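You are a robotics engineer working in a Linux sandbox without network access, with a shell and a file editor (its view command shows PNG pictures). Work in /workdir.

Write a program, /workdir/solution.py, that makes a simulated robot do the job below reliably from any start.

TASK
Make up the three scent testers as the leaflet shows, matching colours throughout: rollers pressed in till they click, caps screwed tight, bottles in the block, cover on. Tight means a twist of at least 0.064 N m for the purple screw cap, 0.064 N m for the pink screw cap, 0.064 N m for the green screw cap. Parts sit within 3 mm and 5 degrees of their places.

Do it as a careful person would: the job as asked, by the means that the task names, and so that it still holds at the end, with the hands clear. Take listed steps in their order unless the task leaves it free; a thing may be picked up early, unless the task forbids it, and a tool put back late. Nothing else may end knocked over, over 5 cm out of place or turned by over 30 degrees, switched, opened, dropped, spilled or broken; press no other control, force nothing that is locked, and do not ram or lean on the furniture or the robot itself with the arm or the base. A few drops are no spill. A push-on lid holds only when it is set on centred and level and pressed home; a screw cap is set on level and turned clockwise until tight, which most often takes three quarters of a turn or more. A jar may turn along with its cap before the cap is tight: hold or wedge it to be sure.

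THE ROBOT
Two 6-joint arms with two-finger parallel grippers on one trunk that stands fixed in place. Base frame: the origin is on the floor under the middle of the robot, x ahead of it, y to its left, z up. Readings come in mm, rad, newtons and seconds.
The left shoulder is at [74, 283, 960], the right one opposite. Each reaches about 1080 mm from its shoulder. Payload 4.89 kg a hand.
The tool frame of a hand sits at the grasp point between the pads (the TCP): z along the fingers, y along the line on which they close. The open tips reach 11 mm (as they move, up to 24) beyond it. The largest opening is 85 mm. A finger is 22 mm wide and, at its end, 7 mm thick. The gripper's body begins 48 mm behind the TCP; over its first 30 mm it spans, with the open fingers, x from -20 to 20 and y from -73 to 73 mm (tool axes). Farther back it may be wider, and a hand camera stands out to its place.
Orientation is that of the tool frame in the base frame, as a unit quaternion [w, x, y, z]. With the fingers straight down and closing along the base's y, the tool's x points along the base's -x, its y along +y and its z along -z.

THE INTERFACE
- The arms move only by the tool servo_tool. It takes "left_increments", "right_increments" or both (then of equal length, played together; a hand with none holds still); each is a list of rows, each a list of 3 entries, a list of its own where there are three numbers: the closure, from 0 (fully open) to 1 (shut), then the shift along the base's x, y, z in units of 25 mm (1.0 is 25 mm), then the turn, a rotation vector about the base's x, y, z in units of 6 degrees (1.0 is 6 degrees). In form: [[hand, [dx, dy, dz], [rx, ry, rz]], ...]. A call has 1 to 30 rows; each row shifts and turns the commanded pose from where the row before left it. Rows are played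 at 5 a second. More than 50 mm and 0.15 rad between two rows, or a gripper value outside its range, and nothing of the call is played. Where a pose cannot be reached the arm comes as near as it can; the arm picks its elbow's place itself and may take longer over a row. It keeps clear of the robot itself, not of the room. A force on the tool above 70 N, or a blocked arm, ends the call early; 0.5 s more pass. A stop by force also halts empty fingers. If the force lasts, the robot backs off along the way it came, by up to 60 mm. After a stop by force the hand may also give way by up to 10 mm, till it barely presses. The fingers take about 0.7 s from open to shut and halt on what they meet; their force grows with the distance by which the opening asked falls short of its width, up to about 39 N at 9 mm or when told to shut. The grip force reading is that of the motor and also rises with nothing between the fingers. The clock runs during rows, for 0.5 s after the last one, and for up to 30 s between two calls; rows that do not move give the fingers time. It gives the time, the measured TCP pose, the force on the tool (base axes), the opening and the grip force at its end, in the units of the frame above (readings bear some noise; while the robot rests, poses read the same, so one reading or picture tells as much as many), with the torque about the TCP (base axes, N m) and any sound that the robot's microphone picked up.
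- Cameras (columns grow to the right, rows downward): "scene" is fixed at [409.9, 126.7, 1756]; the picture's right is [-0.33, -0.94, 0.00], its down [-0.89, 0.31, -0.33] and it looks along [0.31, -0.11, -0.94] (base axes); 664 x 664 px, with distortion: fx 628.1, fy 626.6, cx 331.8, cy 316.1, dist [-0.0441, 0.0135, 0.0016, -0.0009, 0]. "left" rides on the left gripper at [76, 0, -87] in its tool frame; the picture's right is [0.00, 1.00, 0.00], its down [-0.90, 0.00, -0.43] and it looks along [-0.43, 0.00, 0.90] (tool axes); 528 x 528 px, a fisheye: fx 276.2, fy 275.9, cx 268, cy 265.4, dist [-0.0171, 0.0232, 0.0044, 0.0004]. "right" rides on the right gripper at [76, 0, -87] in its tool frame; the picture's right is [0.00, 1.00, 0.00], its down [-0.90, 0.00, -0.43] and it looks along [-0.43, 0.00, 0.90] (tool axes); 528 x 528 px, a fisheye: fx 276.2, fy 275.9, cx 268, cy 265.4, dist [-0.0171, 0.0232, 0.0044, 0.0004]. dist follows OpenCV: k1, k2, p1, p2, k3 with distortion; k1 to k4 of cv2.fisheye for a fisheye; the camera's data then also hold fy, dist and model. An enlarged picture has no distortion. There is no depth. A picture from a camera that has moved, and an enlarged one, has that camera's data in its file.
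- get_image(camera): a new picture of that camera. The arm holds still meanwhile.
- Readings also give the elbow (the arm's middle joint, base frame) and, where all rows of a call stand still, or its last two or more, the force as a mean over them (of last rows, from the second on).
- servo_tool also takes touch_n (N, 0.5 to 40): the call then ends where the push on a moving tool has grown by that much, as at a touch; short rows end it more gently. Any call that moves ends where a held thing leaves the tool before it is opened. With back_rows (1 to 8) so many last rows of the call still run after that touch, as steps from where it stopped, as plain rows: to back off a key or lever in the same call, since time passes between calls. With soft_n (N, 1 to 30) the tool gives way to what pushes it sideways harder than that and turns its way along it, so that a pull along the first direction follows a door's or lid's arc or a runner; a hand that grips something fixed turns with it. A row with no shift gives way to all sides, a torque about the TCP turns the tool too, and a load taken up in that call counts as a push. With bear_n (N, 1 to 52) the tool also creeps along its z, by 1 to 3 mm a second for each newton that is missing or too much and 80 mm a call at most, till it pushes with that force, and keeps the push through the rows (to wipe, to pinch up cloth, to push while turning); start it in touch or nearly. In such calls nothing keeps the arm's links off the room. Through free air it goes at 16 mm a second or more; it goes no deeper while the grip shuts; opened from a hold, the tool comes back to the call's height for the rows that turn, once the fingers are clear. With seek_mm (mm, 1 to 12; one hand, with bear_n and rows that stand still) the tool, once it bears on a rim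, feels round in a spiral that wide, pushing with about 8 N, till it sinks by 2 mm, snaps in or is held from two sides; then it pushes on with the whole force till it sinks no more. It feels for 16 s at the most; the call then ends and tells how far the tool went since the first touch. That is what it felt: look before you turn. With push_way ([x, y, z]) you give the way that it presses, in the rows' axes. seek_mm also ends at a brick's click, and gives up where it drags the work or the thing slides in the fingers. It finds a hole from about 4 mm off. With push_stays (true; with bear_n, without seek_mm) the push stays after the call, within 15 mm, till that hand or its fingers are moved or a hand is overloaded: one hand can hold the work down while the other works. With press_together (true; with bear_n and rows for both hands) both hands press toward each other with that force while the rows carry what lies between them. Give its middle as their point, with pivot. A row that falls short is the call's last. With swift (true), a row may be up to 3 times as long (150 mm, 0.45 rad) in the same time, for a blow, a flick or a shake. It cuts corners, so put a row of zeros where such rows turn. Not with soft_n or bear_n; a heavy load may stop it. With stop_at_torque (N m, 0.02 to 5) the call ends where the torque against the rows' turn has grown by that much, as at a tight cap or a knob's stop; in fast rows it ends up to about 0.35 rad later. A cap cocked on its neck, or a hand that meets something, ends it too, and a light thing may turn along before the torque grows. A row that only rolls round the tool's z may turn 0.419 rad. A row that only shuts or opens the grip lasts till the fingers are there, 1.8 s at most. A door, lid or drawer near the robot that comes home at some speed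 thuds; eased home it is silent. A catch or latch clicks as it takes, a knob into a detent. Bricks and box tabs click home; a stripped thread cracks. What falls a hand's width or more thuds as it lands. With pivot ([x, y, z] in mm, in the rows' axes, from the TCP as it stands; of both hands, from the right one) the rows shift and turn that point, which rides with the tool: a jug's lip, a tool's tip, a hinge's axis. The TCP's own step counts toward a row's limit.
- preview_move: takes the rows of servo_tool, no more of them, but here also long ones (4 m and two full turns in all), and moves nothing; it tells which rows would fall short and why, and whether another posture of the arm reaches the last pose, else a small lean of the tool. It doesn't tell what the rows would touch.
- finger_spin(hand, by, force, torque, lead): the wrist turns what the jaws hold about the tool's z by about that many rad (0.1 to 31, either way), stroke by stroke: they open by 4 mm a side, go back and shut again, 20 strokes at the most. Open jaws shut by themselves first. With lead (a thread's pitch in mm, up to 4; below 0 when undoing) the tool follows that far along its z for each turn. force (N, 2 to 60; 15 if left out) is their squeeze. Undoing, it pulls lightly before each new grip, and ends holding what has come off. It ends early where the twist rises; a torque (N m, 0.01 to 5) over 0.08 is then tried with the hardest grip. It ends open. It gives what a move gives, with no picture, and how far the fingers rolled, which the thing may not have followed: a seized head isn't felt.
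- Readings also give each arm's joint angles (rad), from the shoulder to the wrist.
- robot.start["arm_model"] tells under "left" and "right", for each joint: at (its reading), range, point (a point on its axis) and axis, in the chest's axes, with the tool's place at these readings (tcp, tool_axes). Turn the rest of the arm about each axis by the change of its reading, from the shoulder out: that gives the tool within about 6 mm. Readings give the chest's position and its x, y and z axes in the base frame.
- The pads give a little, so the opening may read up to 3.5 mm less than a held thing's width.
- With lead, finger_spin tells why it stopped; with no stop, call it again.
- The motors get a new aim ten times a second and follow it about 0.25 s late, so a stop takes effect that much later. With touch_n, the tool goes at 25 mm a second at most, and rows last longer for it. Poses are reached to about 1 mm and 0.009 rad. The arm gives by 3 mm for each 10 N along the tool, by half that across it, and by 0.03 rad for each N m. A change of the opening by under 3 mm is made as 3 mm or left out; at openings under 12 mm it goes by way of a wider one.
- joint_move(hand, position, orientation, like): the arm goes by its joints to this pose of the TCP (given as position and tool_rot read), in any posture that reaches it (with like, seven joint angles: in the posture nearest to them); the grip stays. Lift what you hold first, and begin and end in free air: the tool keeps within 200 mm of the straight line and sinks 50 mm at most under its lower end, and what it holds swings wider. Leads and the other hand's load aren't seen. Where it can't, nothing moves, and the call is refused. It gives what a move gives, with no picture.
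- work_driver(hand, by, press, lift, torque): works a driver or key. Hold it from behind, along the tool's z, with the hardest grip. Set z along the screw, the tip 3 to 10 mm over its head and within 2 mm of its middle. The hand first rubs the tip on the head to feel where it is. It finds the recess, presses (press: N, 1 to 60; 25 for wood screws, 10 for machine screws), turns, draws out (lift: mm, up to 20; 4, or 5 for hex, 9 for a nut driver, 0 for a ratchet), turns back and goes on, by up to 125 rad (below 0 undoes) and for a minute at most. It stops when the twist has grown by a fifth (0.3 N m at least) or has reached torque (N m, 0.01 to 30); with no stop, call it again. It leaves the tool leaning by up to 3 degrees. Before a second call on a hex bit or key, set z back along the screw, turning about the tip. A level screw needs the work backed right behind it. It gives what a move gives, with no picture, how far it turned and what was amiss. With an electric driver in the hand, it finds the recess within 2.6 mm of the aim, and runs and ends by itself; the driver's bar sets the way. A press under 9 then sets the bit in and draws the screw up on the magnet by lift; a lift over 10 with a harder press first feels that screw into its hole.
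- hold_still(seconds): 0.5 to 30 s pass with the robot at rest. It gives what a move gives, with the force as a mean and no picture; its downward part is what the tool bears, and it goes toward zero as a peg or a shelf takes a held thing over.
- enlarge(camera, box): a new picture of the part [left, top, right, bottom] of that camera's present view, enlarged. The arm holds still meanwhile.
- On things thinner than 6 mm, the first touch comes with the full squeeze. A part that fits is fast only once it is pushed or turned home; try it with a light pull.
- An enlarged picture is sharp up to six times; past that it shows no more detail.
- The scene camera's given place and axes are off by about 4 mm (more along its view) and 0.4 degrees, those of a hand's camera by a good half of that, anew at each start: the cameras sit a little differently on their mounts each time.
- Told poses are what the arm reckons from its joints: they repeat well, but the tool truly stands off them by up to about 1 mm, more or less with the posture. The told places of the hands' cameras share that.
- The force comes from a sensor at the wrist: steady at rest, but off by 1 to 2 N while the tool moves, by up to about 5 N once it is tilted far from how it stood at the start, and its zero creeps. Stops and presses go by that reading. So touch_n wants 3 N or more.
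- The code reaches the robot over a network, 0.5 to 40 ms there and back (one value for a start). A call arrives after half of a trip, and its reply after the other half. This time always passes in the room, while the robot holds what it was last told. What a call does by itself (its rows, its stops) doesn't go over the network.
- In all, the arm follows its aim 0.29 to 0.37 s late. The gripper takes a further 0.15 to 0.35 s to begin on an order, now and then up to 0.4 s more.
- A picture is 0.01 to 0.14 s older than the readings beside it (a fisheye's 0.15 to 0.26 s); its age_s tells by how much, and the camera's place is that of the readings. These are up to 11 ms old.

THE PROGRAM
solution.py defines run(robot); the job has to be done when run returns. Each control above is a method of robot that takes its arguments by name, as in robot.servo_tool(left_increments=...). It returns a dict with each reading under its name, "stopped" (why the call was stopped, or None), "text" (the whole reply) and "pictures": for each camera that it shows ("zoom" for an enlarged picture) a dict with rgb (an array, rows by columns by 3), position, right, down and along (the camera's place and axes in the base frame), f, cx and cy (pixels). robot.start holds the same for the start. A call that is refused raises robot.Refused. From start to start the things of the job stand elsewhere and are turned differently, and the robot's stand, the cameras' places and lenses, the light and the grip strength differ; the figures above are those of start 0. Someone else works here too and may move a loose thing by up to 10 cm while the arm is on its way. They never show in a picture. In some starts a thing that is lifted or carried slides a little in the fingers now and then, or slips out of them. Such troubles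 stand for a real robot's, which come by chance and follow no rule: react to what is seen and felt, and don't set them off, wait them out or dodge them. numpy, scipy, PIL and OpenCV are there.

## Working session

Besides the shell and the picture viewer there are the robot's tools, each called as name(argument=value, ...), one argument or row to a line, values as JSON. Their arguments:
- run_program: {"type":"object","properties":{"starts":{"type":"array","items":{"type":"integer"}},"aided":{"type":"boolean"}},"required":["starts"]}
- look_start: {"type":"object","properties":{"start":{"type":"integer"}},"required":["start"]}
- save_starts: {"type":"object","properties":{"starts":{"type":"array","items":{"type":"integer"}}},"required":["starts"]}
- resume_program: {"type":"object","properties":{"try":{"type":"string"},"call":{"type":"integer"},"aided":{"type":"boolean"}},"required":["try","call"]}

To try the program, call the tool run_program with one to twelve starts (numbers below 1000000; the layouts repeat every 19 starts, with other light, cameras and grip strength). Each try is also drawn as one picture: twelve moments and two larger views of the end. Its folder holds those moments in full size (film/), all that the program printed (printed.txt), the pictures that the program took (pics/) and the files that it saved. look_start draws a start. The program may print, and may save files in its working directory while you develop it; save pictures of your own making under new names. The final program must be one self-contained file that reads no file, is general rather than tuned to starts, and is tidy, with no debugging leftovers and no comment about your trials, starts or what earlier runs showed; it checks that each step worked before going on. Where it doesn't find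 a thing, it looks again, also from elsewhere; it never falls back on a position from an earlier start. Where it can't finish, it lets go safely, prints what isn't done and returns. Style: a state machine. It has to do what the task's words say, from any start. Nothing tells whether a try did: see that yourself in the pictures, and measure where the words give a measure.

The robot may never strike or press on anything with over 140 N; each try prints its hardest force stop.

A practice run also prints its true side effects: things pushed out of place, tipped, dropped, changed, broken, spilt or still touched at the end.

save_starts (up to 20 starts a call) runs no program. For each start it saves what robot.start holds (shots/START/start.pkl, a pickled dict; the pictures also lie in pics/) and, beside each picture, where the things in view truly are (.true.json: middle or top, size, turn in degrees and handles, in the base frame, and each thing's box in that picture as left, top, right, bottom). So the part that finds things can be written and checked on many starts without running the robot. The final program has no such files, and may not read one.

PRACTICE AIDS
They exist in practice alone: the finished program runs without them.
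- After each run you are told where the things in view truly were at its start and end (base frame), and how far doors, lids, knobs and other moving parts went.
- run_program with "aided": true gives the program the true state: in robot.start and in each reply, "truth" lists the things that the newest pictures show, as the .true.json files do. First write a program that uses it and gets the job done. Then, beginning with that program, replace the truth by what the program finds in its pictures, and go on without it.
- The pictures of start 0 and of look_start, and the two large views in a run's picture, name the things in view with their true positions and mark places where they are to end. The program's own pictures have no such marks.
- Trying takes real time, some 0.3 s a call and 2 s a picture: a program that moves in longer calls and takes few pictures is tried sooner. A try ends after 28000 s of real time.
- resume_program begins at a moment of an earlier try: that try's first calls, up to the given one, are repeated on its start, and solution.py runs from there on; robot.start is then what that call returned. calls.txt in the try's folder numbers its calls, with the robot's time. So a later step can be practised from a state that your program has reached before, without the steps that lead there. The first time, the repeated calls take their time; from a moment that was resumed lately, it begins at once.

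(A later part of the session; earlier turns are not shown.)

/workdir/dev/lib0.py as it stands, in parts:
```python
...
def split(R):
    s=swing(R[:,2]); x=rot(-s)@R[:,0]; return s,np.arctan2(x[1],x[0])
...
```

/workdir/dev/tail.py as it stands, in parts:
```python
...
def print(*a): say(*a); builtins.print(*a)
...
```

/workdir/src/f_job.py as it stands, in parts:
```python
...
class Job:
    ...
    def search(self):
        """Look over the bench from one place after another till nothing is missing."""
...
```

```bash
cd /workdir; grep -n "Trouble\|moved" runs/019_start2/log.txt | cut -c1-170; echo; grep -A16 "FETCH pink roller" runs/019_start2/log.txt | head -30 | cut -c1-170; echo ...; sed -n '/FETCH cover/,$p' runs/019_start2/log.txt | cut -c1-190 | head -50
```

```text
45: 213 #141 Trouble: the pink roller did not come to stand at its place
48: 221 #143 Trouble: the pink roller slipped out of the fingers
49: 223 #145    ** truth moved pink roller [690.0, -94.0, 847.0] -> [803.0, 112.0, 762.0] 30.0 0
222:1001 #614 Trouble: the cover did not come to stand at its place
223:1008 #617    ** truth moved tester block [706.0, -80.0, 765.0] -> [809.0, 130.0, 929.0] 0.0 1
224:1011 #619    ** truth moved tester block [809.0, 130.0, 929.0] -> [809.0, 389.0, 929.0] 0.0 0
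225:1014 #621    ** truth moved tester block [809.0, 389.0, 929.0] -> [717.0, 79.0, 929.0] 0.0 1
226:1017 #623    ** truth moved tester block [717.0, 79.0, 929.0] -> [717.0, 299.0, 929.0] 0.0 0
227:1020 #625    ** truth moved tester block [717.0, 299.0, 929.0] -> [810.0, 30.0, 929.0] 0.0 0
228:1023 #628    ** truth moved tester block [810.0, 30.0, 929.0] -> [809.0, 249.0, 929.0] 0.0 1
229:1026 #630    ** truth moved tester block [809.0, 249.0, 929.0] -> [808.0, 479.0, 929.0] 0.0 0
230:1029 #632    ** truth moved tester block [808.0, 479.0, 929.0] -> [656.0, 189.0, 930.0] 0.0 0
231:1032 #634    ** truth moved tester block [656.0, 189.0, 930.0] -> [658.0, 449.0, 926.0] 0.0 1
234:1032 #634 Trouble: not found: block
235:1035 #636    ** truth moved tester block [658.0, 449.0, 926.0] -> [794.0, 129.0, 926.0] 0.0 1
236:1038 #639    ** truth moved tester block [794.0, 129.0, 926.0] -> [793.0, 389.0, 926.0] 0.0 1
237:1042 #641    ** truth moved tester block [793.0, 389.0, 926.0] -> [703.0, 79.0, 926.0] 0.0 1
238:1044 #643    ** truth moved tester block [703.0, 79.0, 926.0] -> [701.0, 299.0, 926.0] 0.0 0
239:1047 #645    ** truth moved tester block [701.0, 299.0, 926.0] -> [794.0, 29.0, 926.0] 0.0 1
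240:1050 #648    ** truth moved tester block [794.0, 29.0, 926.0] -> [794.0, 249.0, 926.0] 0.0 1
241:1053 #650    ** truth moved tester block [794.0, 249.0, 926.0] -> [794.0, 479.0, 919.0] 0.0 1
245:1056 #651 Trouble: the left arm did not get through: stopped in row 12 (left hand): the held thing left the tool; the commanded pose is now the measured one
249:1058 #652 Trouble: the cover slipped out of the fingers

 148 #104 FETCH pink roller right -94 46 to rest [763.  -11.7 758. ]
 160 #108   hover pink roller err [ 0.8 -0.2  0.2] -0 tilt 94 {'pa': 0.34, 'pi': 0.97} 
 166 #113   grasp 14.8 [ 0.1  0.8 -0.2]
 167 #115   lifted err [ 0.2 -0.2 -0. ] 6 tilt 95 tool [ 0.3  0.1 -0. ] w 14.8
 172 #117   held err [-0.1  0.6  0.1] 2 tilt 94 tool [ 0.6 -0.1  0.1] w 14.8
 175 #120    !! ['touch'] [763.0, 6.4, 774.7] [0.5, 0.1, 0.3]
 175 #120   lowered [ 0.   0.1 -0.1] F [0.5 0.1 0.3]
 178 #122 FETCH pink roller left 78 25 
 189 #126   hover pink roller err [0.4 0.2 0.2] 71 tilt 94 {'pi': 0.9, 'pa': 0.78} 
 195 #131   grasp 14.4 [ 0.   0.6 -0.6]
 196 #133   lifted err [ 0.1 -0.4  0.5] 75 tilt 94 tool [ 0.5 -0.1  0.3] w 14.4
 203 #135   block [703.3 -80. ] -74.2 z 0.1 err [ 0.3 -0.   0.1] -0 1.00 145
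 205 #136    !! ["left hand out of reach, approached as far as the arm can: row 6 (row 6: the arm would meet the robot's body; short by 20.0 mm and 0.0 rad)"] [675.5, -10
 205 #137   held err [-0.4 -0.3  0.6] 0 tilt 1 tool [-0.5  0.1  0.6] w 14.4
 206 #138    !! ["left hand out of reach, approached as far as the arm can: row 1 (row 1: the arm would meet the robot's body; short by 5.0 mm and 0.0 rad)"] [675.3, -109
 206 #139    !! ["left hand out of reach, approached as far as the arm can: row 2 (row 2: the arm would meet the robot's body; short by 3.0 mm and 0.0 rad)"] [675.3, -109
 213 #141   lowered [-13.9 -14.7  26.9] F [-0.3  0.2  1.6]
 213 #141 Trouble: the pink roller did not come to stand at its place
 221 #143    !! ['heard: thud', 'stopped in row 26 (left hand): the held thing left the tool; the commanded pose is now the measured one'] [796.9, 107.5, 1008.7] [-0.1, 0
 221 #143 searched; missing ['block']
 221 #143 Trouble: the pink roller slipped out of the fingers
 223 #145    ** truth moved pink roller [690.0, -94.0, 847.0] -> [803.0, 112.0, 762.0] 30.0 0
 245 #167 searched; missing []
 245 #167        purple cap err [0.5 0.1 0.5] 179 tilt 90
 245 #167 FETCH pink roller left 0 26 
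 251 #170   hover pink roller err [ 0.2  0.1 -0.3] 0 tilt 0 {'pi': 0.96} 
 258 #175   grasp 14.8 [-0.2  0.  -0.2]
 259 #177   lifted err [-0.1 -0.3 -0.8] 0 tilt 0 tool [-0.3  0.1 -0.8] w 14.8
 263 #179   block [703.4 -80.9] -74.3 z -1.0 err [ 0.4 -0.9 -1. ] -0 0.94 215
 266 #181   held err [ 0.3  0.5 -0.3] 0 tilt 1 tool [ 0.  -0.6 -0.3] w 14.8
...
 934 #567 FETCH cover left 0 25 
 938 #570   hover cover err [-0.3 -0.2 -0. ] 0 tilt 0 {} 
 946 #575   grasp 54.0 [-0.6 -0.2  0.3]
 947 #577   lifted err [ 0.3 -0.3  0.3] 0 tilt 0 tool [ 0.3 -0.3  0.3] w 54.0
 952 #579   block [705.8 -79.8] -74.1 z -1.8 err [-0.2  0.2 -1.8] -0 0.99 214
 954 #581   held err [ 0.3 -0.4  2.4] -0 tilt 0 tool [ 0.4 -0.2  2.4] w 54.0
 961 #584    !! ['touch'] [706.5, -80.2, 858.0] [-0.4, -0.5, 0.6]
 964 #586    !! ['touch'] [706.5, -80.2, 857.9] [-0.1, 0.4, 1.4]
 967 #588    !! ['touch'] [704.9, -79.6, 857.5] [0.4, -0.9, 0.6]
 969 #590    !! ['touch'] [706.2, -79.3, 857.5] [-0.7, -0.1, 0.7]
 972 #592    !! ['touch'] [705.1, -80.9, 857.4] [-0.8, -0.4, 0.3]
 974 #594    !! ['touch'] [705.4, -79.0, 857.0] [-0.7, -0.6, -0.4]
 977 #596    !! ['touch'] [706.5, -81.1, 856.6] [-0.7, -0.2, 1.0]
 980 #598    !! ['touch'] [708.4, -79.6, 856.6] [-0.9, 0.1, 0.4]
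 982 #600    !! ['touch'] [708.2, -78.5, 856.3] [0.0, -1.0, 0.4]
 985 #602    !! ['touch'] [705.8, -78.3, 856.3] [-0.7, 0.1, 0.9]
 988 #604    !! ['touch'] [705.0, -77.1, 856.4] [0.0, -0.1, -0.1]
 990 #606    !! ['touch'] [703.6, -79.2, 855.9] [-0.7, -0.2, 0.9]
 993 #608    !! ['touch'] [702.9, -80.8, 855.7] [-0.3, -0.2, 0.7]
 995 #610    !! ['touch'] [704.9, -82.0, 855.8] [-0.4, -0.2, 0.6]
 998 #612    !! ['touch'] [706.1, -82.8, 855.9] [-0.3, -0.1, 0.4]
1001 #614    !! ['touch'] [708.5, -81.8, 855.6] [-1.6, 0.3, 0.9]
1001 #614   lowered [ 2.7 -1.8 12.8] F [-1.6  0.3  0.9]
1001 #614 Trouble: the cover did not come to stand at its place
1008 #617    ** truth moved tester block [706.0, -80.0, 765.0] -> [809.0, 130.0, 929.0] 0.0 1
1011 #619    ** truth moved tester block [809.0, 130.0, 929.0] -> [809.0, 389.0, 929.0] 0.0 0
1014 #621    ** truth moved tester block [809.0, 389.0, 929.0] -> [717.0, 79.0, 929.0] 0.0 1
1017 #623    ** truth moved tester block [717.0, 79.0, 929.0] -> [717.0, 299.0, 929.0] 0.0 0
1020 #625    ** truth moved tester block [717.0, 299.0, 929.0] -> [810.0, 30.0, 929.0] 0.0 0
1023 #628    ** truth moved tester block [810.0, 30.0, 929.0] -> [809.0, 249.0, 929.0] 0.0 1
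1026 #630    ** truth moved tester block [809.0, 249.0, 929.0] -> [808.0, 479.0, 929.0] 0.0 0
1029 #632    ** truth moved tester block [808.0, 479.0, 929.0] -> [656.0, 189.0, 930.0] 0.0 0
1032 #634    ** truth moved tester block [656.0, 189.0, 930.0] -> [658.0, 449.0, 926.0] 0.0 1
1032 #634 searched; missing ['block']
1032 #634        block err [ 266.6 -585.7 -161. ] -88 tilt 1
1032 #634 Trouble: not found: block
1035 #636    ** truth moved tester block [658.0, 449.0, 926.0] -> [794.0, 129.0, 926.0] 0.0 1
1038 #639    ** truth moved tester block [794.0, 129.0, 926.0] -> [793.0, 389.0, 926.0] 0.0 1
1042 #641    ** truth moved tester block [793.0, 389.0, 926.0] -> [703.0, 79.0, 926.0] 0.0 1
1044 #643    ** truth moved tester block [703.0, 79.0, 926.0] -> [701.0, 299.0, 926.0] 0.0 0
1047 #645    ** truth moved tester block [701.0, 299.0, 926.0] -> [794.0, 29.0, 926.0] 0.0 1
1050 #648    ** truth moved tester block [794.0, 29.0, 926.0] -> [794.0, 249.0, 926.0] 0.0 1
1053 #650    ** truth moved tester block [794.0, 249.0, 926.0] -> [794.0, 479.0, 919.0] 0.0 1
1056 #651    !! ['heard: thud', 'stopped in row 12 (left hand): the held thing left the tool; the commanded pose is now the measured one'] [643.1, 189.0, 1020.4] [-0.6, 0.4, 0.6]
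1056 #651 searched; missing ['block']
1056 #651        block err [ 130.  -614.6 -154. ] 89 tilt 1
1056 #651 Trouble: the left arm did not get through: stopped in row 12 (left hand): the held thing left the tool; the commanded pose is now the measured one
1058 #652    !! ['heard: crash, thud, thud, thud'] [825.0, 130.2, 1019.8] [-0.8, -0.1, 0.7]
1058 #652 searched; missing ['block']
1058 #652        block err [ 130.  -614.6 -154. ] 89 tilt 1
```

View /workdir/runs/019_start2/film.png

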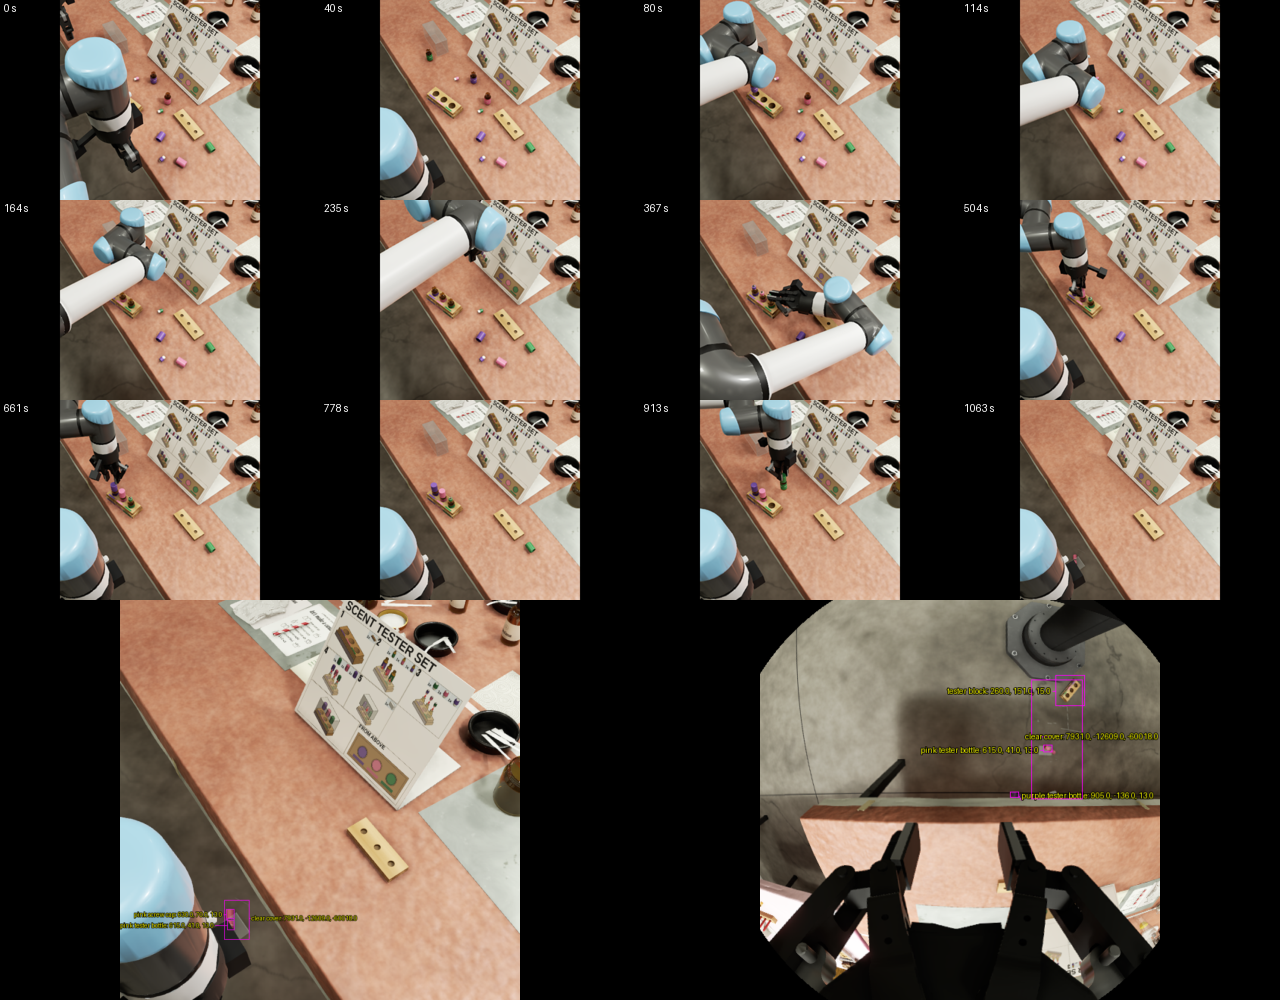

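```bash
cd /workdir; for s in 1 3 4 5 6; do echo "=== $s"; grep -B5 -m2 "Trouble" runs/019_start$s/log.txt | cut -c1-210; grep "moved" runs/019_start$s/log.txt | cut -c1-130; done
```

```text
=== 1
  74 #54   held err [ 1.  -1.1 -0.4] 0 tilt 1 tool [ 1.2  0.8 -0.4] w 16.3
  80 #57    !! ['touch'] [864.8, 53.1, 828.5] [0.4, 0.6, 1.1]
  80 #57   lowered [ 0.2 -0.  -0.6] F [0.4 0.6 1.1]
  83 #59 FETCH pink bottle left 0 26 
  88 #62   hover pink bottle err [1.  3.6 0. ] 0 tilt 0 {'gl': 0.07, 'pi': -0.8} 
  88 #62 Trouble: the pink bottle is not where it was
--
 108 #82        green bottle err [-0.6 -3.4  0. ] 0 tilt 0
 108 #82        purple cap err [-1.1 -0.2  0.5] 180 tilt 90
 108 #82        green cap err [-0.5 -0.5  0.5] 179 tilt 90
 108 #82 FETCH pink bottle left 0 26 
 118 #86   hover pink bottle err [0.3 1.7 0. ] 0 tilt 0 {'gl': 0.15, 'pi': -0.7} 
 118 #86 Trouble: the pink bottle is not where it was
  60 #43    ** truth moved clear cover [789.0, 268.0, 789.0] -> [789.0, 327.0, 789.0] -108.0 0
=== 3
 139 #101   hover pink roller err [ 0.1 -0.1  0.2] -2 tilt 94 {'pi': 0.91, 'pa': 0.8} 
 146 #106   grasp 14.8 [ 0.2 -0.1 -0.5]
 147 #108   lifted err [ 0.9 -0.2  0.6] -1 tilt 94 tool [0.9 0.6 0.4] w 14.8
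 153 #109    !! ["right hand out of reach, approached as far as the arm can: row 29 (row 29: the arm would meet the robot's body; short by 18.0 mm and 0.122 rad)"] [645.0, 139.8, 854.1] [0.1, 3.3, 3.1]
 154 #110   block [752.   75.6] -99.2 z -0.3 err [ 0.   0.6 -0.3] -0 1.00 203
 154 #110 Trouble: the right arm did not get through: it fell short
 165 #115 searched; missing []
 165 #116   lifted err [ 0.3 -0.2 -0.3] 179 tilt 78 tool [ 0.3  0.2 -0.3] w 14.8
 172 #117    !! ["right hand out of reach, approached as far as the arm can: row 30 (row 30: the arm would meet the robot's body; short by 17.0 mm and 0.122 rad)"] [646.0, 140.7, 865.8] [0.5, 4.1, 2.8]
 173 #118   block [751.9  75. ] -99.1 z 0.2 err [-0.1 -0.   0.2] -0 0.99 220
 173 #118 Trouble: the right arm did not get through: it fell short
=== 4
 212 #131   held err [ 0.7  0.7 -0.1] 0 tilt 1 tool [0.5 0.9 0. ] w 16.4
 218 #134    !! ['touch'] [858.3, -39.2, 830.9] [0.2, 0.0, -0.2]
 218 #134   lowered [ 0.2 -0.6  0.9] F [ 0.2  0.  -0.2]
 220 #136 FETCH green bottle left 30 22 
 225 #139   hover green bottle err [1.3 1.8 0. ] 0 tilt 0 {'gl': 0.42} 
 225 #139 Trouble: the green bottle is not where it was
 315 #192 searched; missing ['cover']
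 315 #192        cover err [-3.4 -0.5  0. ] 2 tilt 0
 315 #192        rack err [-3.1  0.6  0.5] 3 tilt 0
 315 #192        purple cap err [-0.9  0.4  0.5] 179 tilt 90
 315 #192        green cap err [-0.2 -0.4 -0.5] -91 tilt 90
 315 #192 Trouble: not found: cover
=== 5
 138 #96    !! ['touch'] [710.7, 2.8, 828.1] [-0.4, -0.6, 0.1]
 138 #96   lowered [ 0.4 -0.6  0.7] F [-0.4 -0.6  0.1]
 140 #98 FETCH purple roller right 78 25 
 150 #102    ** truth moved purple roller [673.0, -297.0, 757.0] -> [617.0, -347.0, 757.0] 137.0 94
 150 #102   hover purple roller err [55.5 51.5  0.2] -61 tilt 94 {'pu': -1.0, 'pa': -1.0} 
 150 #102 Trouble: the purple roller is not where it was
--
 392 #253    !! ['touch'] [698.3, -12.1, 854.3] [0.6, 0.5, 2.2]
 395 #255    !! ['touch'] [700.3, -13.8, 854.0] [0.4, 0.8, 2.1]
 397 #257    !! ['touch'] [701.4, -13.4, 854.6] [0.1, 0.6, 2.5]
 400 #259    !! ['touch'] [702.7, -13.9, 854.3] [0.4, 0.4, 2.6]
 400 #259   lowered [ 1.8 -2.5 22.9] F [0.4 0.4 2.6]
 400 #259 Trouble: the pink cap did not come to stand at its place
 150 #102    ** truth moved purple roller [673.0, -297.0, 757.0] -> [617.0, -347.0, 757.0] 137.0 94
 704 #432    ** truth moved tester block [689.0, -28.0, 765.0] -> [702.0, -38.0, 765.0] -135.0 0
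=== 6
 350 #241    !! ['touch'] [859.6, 6.9, 838.1] [-0.3, 2.7, 3.2]
 352 #243    !! ['touch'] [860.6, 4.7, 838.5] [-0.6, 2.3, 2.8]
 355 #245    !! ['touch'] [862.5, 4.8, 838.4] [-0.1, 2.9, 3.3]
 357 #247    !! ['touch'] [863.5, 6.0, 838.2] [0.2, 2.8, 4.1]
 357 #247   lowered [ 1.7 -1.4 10.1] F [0.2 2.8 4.1]
 357 #247 Trouble: the purple roller did not come to stand at its place
--
 408 #285    !! ['touch'] [858.7, 5.9, 838.1] [-0.4, 2.6, 3.2]
 411 #287    !! ['touch'] [859.7, 4.9, 838.4] [0.1, 2.4, 4.2]
 413 #289    !! ['touch'] [861.7, 4.8, 838.0] [0.0, 2.1, 4.3]
 416 #291    !! ['touch'] [863.4, 4.5, 838.4] [-0.1, 2.3, 3.5]
 416 #291   lowered [ 2.3 -2.3  9.9] F [-0.1  2.3  3.5]
 416 #291 Trouble: the purple roller did not come to stand at its place
 628 #408    ** truth moved purple screw cap [850.0, -55.0, 761.0] -> [924.0, -58.0, 762.0] 98.0 90
```

```bash
cd /workdir; for s in 5 6; do echo "=== $s"; grep -v "touch\|grasp\|bore" runs/019_start$s/log.txt | grep -B3 "Trouble" | tail -n +8 | cut -c1-230; done; echo; grep -h " held \|lifted" runs/019_start*/log.txt | awk '{print $3,$0}' | python3 -c "
import sys,re
for l in sys.stdin:
    m=re.search(r'err \[(.*?)\] (\S+) tilt (\S+) tool \[(.*?)\]',l)
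    if m:
        t=[float(x) for x in m[4].split()]
        if max(map(abs,t))>1.7: print(l.strip()[:130])
"; grep -c "touch" runs/019_start*/log.txt; grep -c "lowered" runs/019_start*/log.txt
```

```text
=== 5
 400 #259   lowered [ 1.8 -2.5 22.9] F [0.4 0.4 2.6]
 400 #259 Trouble: the pink cap did not come to stand at its place
--
 412 #266   block [692.9 -23. ] -123.5 z -0.2 err [ 5.9 10.  -0.2] 0 0.96 114
 415 #268   held err [-0.   0.  -0.1] 0 tilt 0 tool [ 0.1 -0.  -0. ] w 22.9
 456 #301   lowered [ 2.4 -2.3 22.9] F [0.3 0.6 2.8]
 456 #301 Trouble: the pink cap did not come to stand at its place
--
 697 #429 FETCH green bottle right 0 26 
 704 #432    ** truth moved tester block [689.0, -28.0, 765.0] -> [702.0, -38.0, 765.0] -135.0 0
 704 #432   block [694.2 -30.5] -123.5 z -1.0 err [-7.8  7.5 -1. ] 12 0.40 213
 704 #432 Trouble: the block is not where it was
--
 801 #489   hover purple cap err [-1.6 -1.   0.5] 2 tilt 90 {'pu': 0.77} (0, np.float32(1.2075346))
 801 #489 FETCH purple cap left 72 25 
 812 #493   hover purple cap err [-1.6 -1.   0.5] 2 tilt 90 {'pu': 0.25} (1, np.float32(0.042278767))
 812 #493 Trouble: the purple cap is not where it was
=== 6
 416 #291   lowered [ 2.3 -2.3  9.9] F [-0.1  2.3  3.5]
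 416 #291 Trouble: the purple roller did not come to stand at its place
--
 617 #404 FETCH purple cap right 72 25 
 628 #408    ** truth moved purple screw cap [850.0, -55.0, 761.0] -> [924.0, -58.0, 762.0] 98.0 90
 628 #408   hover purple cap err [-73.8   3.1  -0.5] -47 tilt 90 {'pu': -1.0} (1, np.float32(-0.3185234))
 628 #408 Trouble: the purple cap is not where it was
 722 #456 searched; missing ['cover']
 722 #456        block err [-13.7   0.    2.4] -0 tilt 0
 722 #456        purple cap err [ 0.6  0.  -0.5] 95 tilt 90
 722 #456 Trouble: not found: cover
--
 780 #495   lifted err [-0.2 -1.1  0.9] 90 tilt 90 tool [1.4 0.2 0.5] w 22.4
 785 #497   block [855.2  63.2] 80.0 z 0.9 err [-11.8   2.2   0.9] -0 0.78 129
 787 #498    !! ["left hand out of reach, approached as far as the arm can: row 5 (row 5: the arm would meet the robot's body; short by 5.0 mm and 0.0 rad)"] [810.5, -2.1, 885.0] [-1.1, -1.7, 1.4]
 787 #498 Trouble: the left arm did not get through: it fell short
--
 802 #504    !! ["left hand out of reach, approached as far as the arm can: row 28 (row 28: the arm would meet the robot's body; short by 7.0 mm and 0.087 rad)"] [746.6, -13.5, 880.4] [-0.7, -1.5, 0.9]
 803 #506   block [866.7  61.5] 79.8 z 0.2 err [-0.2  0.5  0.2] -0 1.00 141
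 804 #507    !! ["left hand out of reach, approached as far as the arm can: row 3 (row 3: the arm would meet the robot's body; short by 24.0 mm and 0.017 rad)"] [748.6, -12.8, 885.7] [-1.2, -0.8, 0.9]
 804 #507 Trouble: the left arm did not get through: it fell short

lifted   77 #54   lifted err [1.8 0.2 0.3] 0 tilt 1 tool [1.9 0.1 0.3] w 16.4
held  140 #99   held err [ 1.6 -0.7 -0.2] 0 tilt 0 tool [ 1.8 -0.2 -0.2] w 16.4
lifted  729 #447   lifted err [-2.2  3.9 -2.9] 0 tilt 1 tool [-4.5 -0.4 -2.9] w 22.4
held  739 #452   held err [-2.4  2.8 -2.3] 0 tilt 2 tool [-3.6 -0.7 -2.4] w 22.4
held  954 #581   held err [ 0.3 -0.4  2.4] -0 tilt 0 tool [ 0.4 -0.2  2.4] w 54.0
lifted  593 #376   lifted err [-0.8 -1.1 -2.2] 0 tilt 1 tool [-0.7 -1.2 -2.2] w 22.3
held  605 #381   held err [-1.6  0.1 -2.6] 0 tilt 0 tool [-1.4 -0.7 -2.6] w 22.3
lifted  768 #470   lifted err [-1.1  0.1 -1.9] 0 tilt 1 tool [ 0.6 -1.  -1.9] w 22.3
held  782 #475   held err [-0.9  0.7 -2. ] 0 tilt 1 tool [-0.6 -0.9 -2. ] w 22.3
runs/019_start1/log.txt:1
runs/019_start2/log.txt:63
runs/019_start3/log.txt:4
runs/019_start4/log.txt:4
runs/019_start5/log.txt:54
runs/019_start6/log.txt:49
runs/019_start1/log.txt:1
runs/019_start2/log.txt:15
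runs/019_start3/log.txt:4
runs/019_start4/log.txt:4
runs/019_start5/log.txt:12
runs/019_start6/log.txt:14
```

```bash
cd /workdir && ls && wc -l src/* dev/* && cat build.sh && cat src/a_geometry.py src/b_hand.py
```

```text
build.sh
dev
mont.py
pics
runs
shots
solution.py
src
start0
    233 src/a_geometry.py
     91 src/b_hand.py
    389 src/c_vision.py
    113 src/d_arm.py
    335 src/e_planning.py
    429 src/f_job.py
     19 dev/c1.py
     92 dev/cal.pkl
     42 dev/cal.py
    130 dev/cal2.pkl
     42 dev/cal2.py
  98048 dev/col.pkl
     21 dev/col.py
     32 dev/col2.py
     15 dev/col3.py
     24 dev/ds.py
     24 dev/e1.py
     24 dev/e10.py
     15 dev/e11.py
     22 dev/e12.py
     32 dev/e2.py
     30 dev/e3.py
     34 dev/e4.py
     15 dev/e5.py
      9 dev/e6.py
     13 dev/e7.py
     11 dev/e8.py
     15 dev/e9.py
      5 dev/ed.py
     12 dev/haze.py
     80 dev/lib0.py
     24 dev/meas.py
     60 dev/p1.py
     21 dev/p2.py
     10 dev/p3.py
     27 dev/sh.py
     19 dev/t1.py
     16 dev/t2.py
      5 dev/t3.py
     33 dev/t4.py
     19 dev/t5.py
     20 dev/t6.py
     20 dev/t7.py
    103 dev/tail.py
    332 dev/truth.pkl
 101105 total
#!/bin/sh
cd /workdir; cat src/[a-f]_*.py > solution.py
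[ "$1" = final ] || cat dev/tail.py >> solution.py
python3 -c "import solution" && wc -l solution.py
"""Make up three scent testers: bottles into the block, rollers pressed in, caps screwed tight, cover on.

Lengths are in mm, angles in rad and places in the robot's base frame unless said otherwise.
A part's own frame has its origin at its foot and z upward, as the part stands when assembled.
"""
import itertools
from collections import Counter, namedtuple
from contextlib import contextmanager
from functools import cached_property, lru_cache, partial

import cv2
import numpy as np
from scipy.optimize import least_squares
from scipy.spatial.distance import cdist
from scipy.spatial.transform import Rotation

DEG = np.pi / 180
UP = np.array([0.0, 0.0, 1.0])
BENCH = 750.0                           # height of the bench top
COLOURS = ("purple", "pink", "green")   # in the order of the block's holes


class Trouble(Exception):
    """A step did not go as it should."""


# ---------------------------------------------------------------------------------------------- geometry

def unit(v):
    return np.asarray(v, float) / max(np.linalg.norm(v), 1e-12)


def heading(angle):
    return np.array([np.cos(angle), np.sin(angle), 0.0])


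def bearing(v):
    return np.arctan2(v[1], v[0])


def wrap(angle):
    return (angle + np.pi) % (2 * np.pi) - np.pi


def turn(vector):
    return cv2.Rodrigues(np.asarray(vector, float))[0]


def turn_between(start, end):
    return Rotation.from_matrix(end @ start.T).as_rotvec()


def tool(azimuth, lean=0.0):
    """Tool axes with the camera's side toward the azimuth and the fingers swung from straight down toward it."""
    x = np.cos(lean) * heading(azimuth) + np.sin(lean) * UP
    z = np.sin(lean) * heading(azimuth) - np.cos(lean) * UP
    return np.column_stack([x, heading(azimuth - np.pi / 2), z])


class Pose:
    """A place p with axes R."""

    def __init__(self, p=(0, 0, 0), R=np.eye(3)):
        self.p, self.R = np.array(p, float), R

    def __matmul__(self, other):
        return Pose(self.at(other.p), self.R @ other.R)

    def inverse(self):
        return Pose(-self.p @ self.R, self.R.T)

    def at(self, points):
        return self.p + np.asarray(points, float) @ self.R.T

    def local(self, points):
        return (np.asarray(points, float) - self.p) @ self.R

    def moved(self, shift):
        return Pose(self.p + shift, self.R)

    def backed(self, distance):
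        return self.moved(-distance * self.R[:, 2])

    def lifted_to(self, height):
        return self.moved(UP * max(height - self.p[2], 0))

    def varied(self, x):
        """Shifted by x[:3] and turned by x[3:] in its own axes."""
        return self @ Pose(x[:3], turn(x[3:]))


def upright(place, yaw=0.0, height=BENCH):
    return Pose([place[0], place[1], height], turn(yaw * UP))


def box(x, y, z):
    return np.array(list(itertools.product(x, y, z)), float)


def rings(*profile):
    """Points round the z axis for each (height, radius)."""
    angles = np.arange(0, 360, 12) * DEG
    return np.concatenate([np.column_stack([r * np.cos(angles), r * np.sin(angles), np.full(len(angles), z)])
                           for z, r in profile])


def shell(x, y, z, spacing):
    """Points over the sides and top of a box, as balls (x, y, z, radius) without size."""
    points = box(*(np.linspace(a, b, int((b - a) / spacing) + 2) for a, b in (x, y, z)))
    outer = np.isin(points[:, 0], x) | np.isin(points[:, 1], y) | (points[:, 2] == z[1])
    return np.column_stack([points[outer], np.zeros(outer.sum())])


def beads(*spans):
    """Balls (x, y, z, radius) that fill each stretch (from, to, radius) of the z axis."""
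    return np.array([[0, 0, z, r] for a, b, r in spans
                     for z in np.linspace(a + r / 2, b - r / 2, int((b - a) / r * 1.5) + 1)])


# ---------------------------------------------------------------------------------------------- the parts

BLOCK_TOP, HOLE_FLOOR, HOLE_PITCH, COVER_SEAT = 30.0, 8.0, 42.0, 16.0   # heights over the block's foot
MOUTH, ROLLER_SEAT, CAP_REST, CAP_HOME = 58.0, 50.0, 51.0, 46.5         # heights over a bottle's foot
HOLE_RADIUS, LEDGE = 13.05, 4.0                                         # the cover sits on the ledge round the block
STRIP_Y = -18.6                                                         # the block's colour marks, beside its holes
LEAFLET_WIDTH = 330.0

# size: length, width, height; skin: convex pieces with their look ("own" is the part's colour); bulk: balls
Shape = namedtuple("Shape", "size skin bulk")
SHAPES = {
    "bottle": Shape((25, 25, 58),
                    [("glass", rings((0, 12), (3, 12.5))), ("own", rings((3, 12.6), (34, 12.6))),
                     ("glass", rings((34, 12.5), (38, 12.5), (45, 8.3))), ("glass", rings((45, 8.3), (58, 8.3)))],
                    beads((0, 40, 12.5), (44, 56, 8.3))),
    "roller": Shape((15, 15, 23.4),
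                    [("pale", rings((0, 4.8), (1, 5.5), (8, 5.5))), ("own", rings((8, 7.5), (18, 6.7), (19.5, 5.4))),
                     (None, rings((19.5, 4.7), (21.8, 3.7), (23.4, 1)))],
                    beads((0, 8, 5.5), (8, 20, 7.5))),
    "cap": Shape((23, 23, 31), [("own", rings((0, 11.5), (29.7, 11.5), (31, 10.2)))], beads((2, 29, 11.7))),
    "block": Shape((144, 54, 30),
                   [(colour, box((x - 16, x + 16), (STRIP_Y - 3, STRIP_Y + 3), (BLOCK_TOP,)))
                    for colour, x in zip(COLOURS, (-HOLE_PITCH, 0, HOLE_PITCH))],
                   np.vstack([shell((-72, 72), (-27, 27), (4, 16), 12), shell((-68, 68), (-23, 23), (22, 30), 9)])),
    "cover": Shape((144, 54, 78), [], shell((-72, 72), (-27, 27), (0, 78), 12)),
    "rack": Shape((125, 44, 13), [], shell((-62.5, 62.5), (-22, 22), (5, 13), 9)),
}
SUNK = {"bottle": BLOCK_TOP - HOLE_FLOOR, "roller": MOUTH - ROLLER_SEAT}   # how much of a seated part is out of sight

# low: how far over the part's foot the fingers end; width: gripped; opening: to go round it;
# leans of the tool against the part's axis: to take it standing, to take it lying, and only to set it elsewhere
Grip = namedtuple("Grip", "low width opening standing lying makeshift")
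GRIPS = {
    "bottle": Grip(46, 16.3, 30, (0, 15, 30), (76, 62, 50), (90, -90)),
    "tester": Grip(CAP_HOME + 19, 22.4, 31, (0,), (76, 62, 50), (90, -90)),
    "body": Grip(8, 24.8, 50, (78,), (), ()),
    "roller": Grip(7.5, 13.9, 22, (0,), (78, 74), (94, -94, 106, -106, -82)),
    "cap": Grip(5, 22.4, 31, (0, 20), (72, 60, 48), (90, -90, 112, -112, -68)),
    "cover": Grip(58, 54, 74, (0, 12, -12, 22, -22), (), ()),
    "block": Grip(20, 50, 68, (0, 12, -12, 22, -22), (), ()),
    "rack": Grip(3, 44, 56, (0, 12, -12), (), ()),
}


class Thing:
    """A part that rests on the bench or rides on a base (another part or a hand); its pose is None while unknown."""

    def __init__(self, kind, colour=None):
        self.kind, self.colour, self.shape, self.grip = kind, colour, SHAPES[kind], GRIPS[kind]
        self.base, self.offset, self.riders = None, None, []

    def __str__(self):
        return f"{self.colour} {self.kind}" if self.colour else self.kind

    @property
    def pose(self):
        return self.offset if self.base is None else self.base.pose and self.base.pose @ self.offset

    @property
    def middle(self):
        return self.pose.at(UP * self.shape.size[2] / 2)

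    @property
    def lying(self):
        return abs(self.pose.R[2, 2]) < 0.5

    def put(self, pose, base=None):
        if self.base:
            self.base.riders.remove(self)
        if base:
            base.riders.append(self)
        self.base, self.offset = base, base.pose.inverse() @ pose if base else pose

    def group(self):
        return [self] + [part for rider in self.riders for part in rider.group()]

    def corners(self):
        x, y, z = self.shape.size
        return self.pose.at(box((-x / 2, x / 2), (-y / 2, y / 2), (0, z)))

    def pieces(self):
        seated = isinstance(self.base, Thing)
        if seated and self.kind == "roller" and len(self.base.riders) > 1:
            return []
        floor, pose = [-np.inf, -np.inf, SUNK.get(self.kind, 0) * seated], self.pose
        return [(self.colour if look == "own" else look, pose.at(np.maximum(points, floor)))
                for look, points in self.shape.skin]

    def balls(self):
        return np.column_stack([self.pose.at(self.shape.bulk[:, :3]), self.shape.bulk[:, 3]])


def lying_pose(kind, place, yaw):
    """A round part on its side with its middle over the place and its top end toward the yaw."""
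    width, _, length = SHAPES[kind].size
    axes = turn(yaw * UP) @ turn([0, (94 if kind == "roller" else 90) * DEG, 0])
    return Pose([place[0], place[1], BENCH + width / 2 - 0.3 * (kind == "roller")], axes).backed(length / 2)


def resting_poses(kind, place):
    """The ways in which a round part may rest at a place: a list of the usual poses and one of the others."""
    lying, standing = [lying_pose(kind, place, yaw) for yaw in np.arange(0, 360, 30) * DEG], [upright(place)]
    return (standing, [pose.moved(10 * pose.R[:, 2]) for pose in lying]) if kind == "bottle" else (lying, standing)


@contextmanager
def in_thought(things):
    """Lets things be moved about for a while and then puts them back as they were."""
    before = [(thing.base, thing.offset, list(thing.riders)) for thing in things]
    try:
        yield
    finally:
        for thing, state in zip(things, before):
            thing.base, thing.offset, thing.riders = state


# ---------------------------------------------------------------------------------------------- the robot's build

SIDES = {"left": 1, "right": -1}
CAMERA = Pose([75.7, 0, -87.3], np.array([[0, -0.9029, -0.4299], [1, 0, 0], [0, -0.4299, 0.9029]]))
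FISHEYE_F, FISHEYE_CENTRE, FISHEYE_SIZE = 276.0, np.array([266.0, 265.0]), 528
OPEN = 85.0
REACH = 807.0           # from the shoulder to the wrist, with the elbow still a little bent
ROLL_LIMIT = 3.02

Posture = namedtuple("Posture", "slack out roll flat joints")


def tip_reach(width):
    """How far the fingertips stand beyond the TCP at this opening."""
    return np.sqrt(57.15 ** 2 - (width / 2 - 5.9) ** 2) - 32.85


def finger_boxes(width):
    """Lower and upper corners, in tool axes, of the boxes that make up the finger on the +y side."""
    y, tip = width / 2, tip_reach(width)
    return np.array([[[-11, y, tip - 38], [11, y + 7, tip]],
                     [[-8, y, tip - 38], [8, y + 14, tip - 7]],
                     [[-20, y + 2, -42], [20, min(y + 38, 73), tip - 38]],
                     [[-20, 14, -100], [20, 67 + width / 14, -42]]])


@lru_cache(maxsize=None)
def hand_boxes(width):
    """The boxes of the whole hand: both fingers from their tips back, then palm, body, camera and plug."""
    finger = finger_boxes(width)
    body = [[[-20, -14, -75], [20, 14, -48]], [[-36, -36, -100], [36, 36, -75]],
            [[38, -16, -127], [101, 16, -85]], [[-55, -20, -124], [-30, 20, -84]]]
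    return np.concatenate([np.stack([finger, np.sort(finger * [1, -1, 1], axis=1)], 1).reshape(-1, 2, 3), body])


@lru_cache(maxsize=None)
def hand_corners(width):
    return np.array([box(*limits.T) for limits in hand_boxes(width)])


def in_sight(pose, width, points):
    """Which points the camera of a hand at this pose sees past the fingers and what they hold."""
    rays = pose.local(points) - CAMERA.p
    boxes = np.concatenate([hand_boxes(int(width))[:9], hand_boxes(0)[:2]])
    crossings = (boxes - CAMERA.p) / (rays[:, None, None] + 1e-9)
    hidden = (np.maximum(crossings.min(2).max(2), 0) < np.minimum(crossings.max(2).min(2), 1)).any(1)
    return ~hidden & (rays @ CAMERA.R[:, 2] > np.cos(0.8) * np.linalg.norm(rays, axis=1))


def posture(side, pose):
    """The arm at a tool pose: reach to spare and its direction, wrist roll, nearness to the flat wrist, joint places."""
    shoulder = np.array([60, 420 * side, 960.0])
    z = pose.R[:, 2]
    wrist = pose.p - 242 * z
    span = wrist - shoulder
    out = heading(bearing(span) + side * np.arcsin(min(134 / np.hypot(span[0], span[1]), 1)))
    link = unit((z @ out) * UP - z[2] * out)
    knuckle = wrist - 100 * link
    r, h = (knuckle - shoulder) @ out, knuckle[2] - shoulder[2]
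    rise = np.arctan2(h, r) + np.arccos(min((r * r + h * h + 425 ** 2 - 392 ** 2) / (850 * np.hypot(r, h)), 1))
    elbow = shoulder + 425 * (np.cos(rise) * out + np.sin(rise) * UP)
    joints = [pose.p - 125 * z, wrist - 15 * z, knuckle - 15 * link, shoulder + r * out + h * UP, elbow]
    return Posture(np.sqrt(REACH ** 2 - h * h) - r, out, np.arctan2(link @ pose.R[:, 1], -link @ pose.R[:, 0]),
                   abs(z[1] * out[0] - z[0] * out[1]), np.array(joints))


def link_balls(joints):
    """Balls that cover the arm from behind the gripper to the elbow."""
    return np.vstack([np.column_stack([np.linspace(a, b, count), np.full(count, radius)])
                      for a, b, count, radius in zip(joints, joints[1:], (4, 4, 4, 10), (42, 46, 48, 52))])


def coordinates(side, pose):
    """Place, azimuth, slant and lean of a tool pose, with the azimuth counted along the wrist's range."""
    angles = Rotation.from_matrix(pose.R @ tool(0).T).as_euler("ZXY")
    near = np.pi - posture(side, pose).roll
    return np.array([*pose.p, near + wrap(angles[0] - near), *angles[1:]])


def within_reach(side, numbers):
    """The tool pose with these coordinates, drawn in and turned back as far as the arm's length and wrist ask."""
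    def pose(azimuth):
        return Pose(numbers[:3], Rotation.from_euler("ZXY", [azimuth, *numbers[4:]]).as_matrix() @ tool(0))

    out = bearing(posture(side, pose(numbers[3])).out)
    dead = np.arctan2(np.tan(np.pi - ROLL_LIMIT + 0.03), np.cos(numbers[5]))
    turned = pose(np.clip(numbers[3], out + dead, out + 2 * np.pi - dead))
    arm = posture(side, turned)
    return turned.moved(arm.out * min(arm.slack + 2, 0))
```

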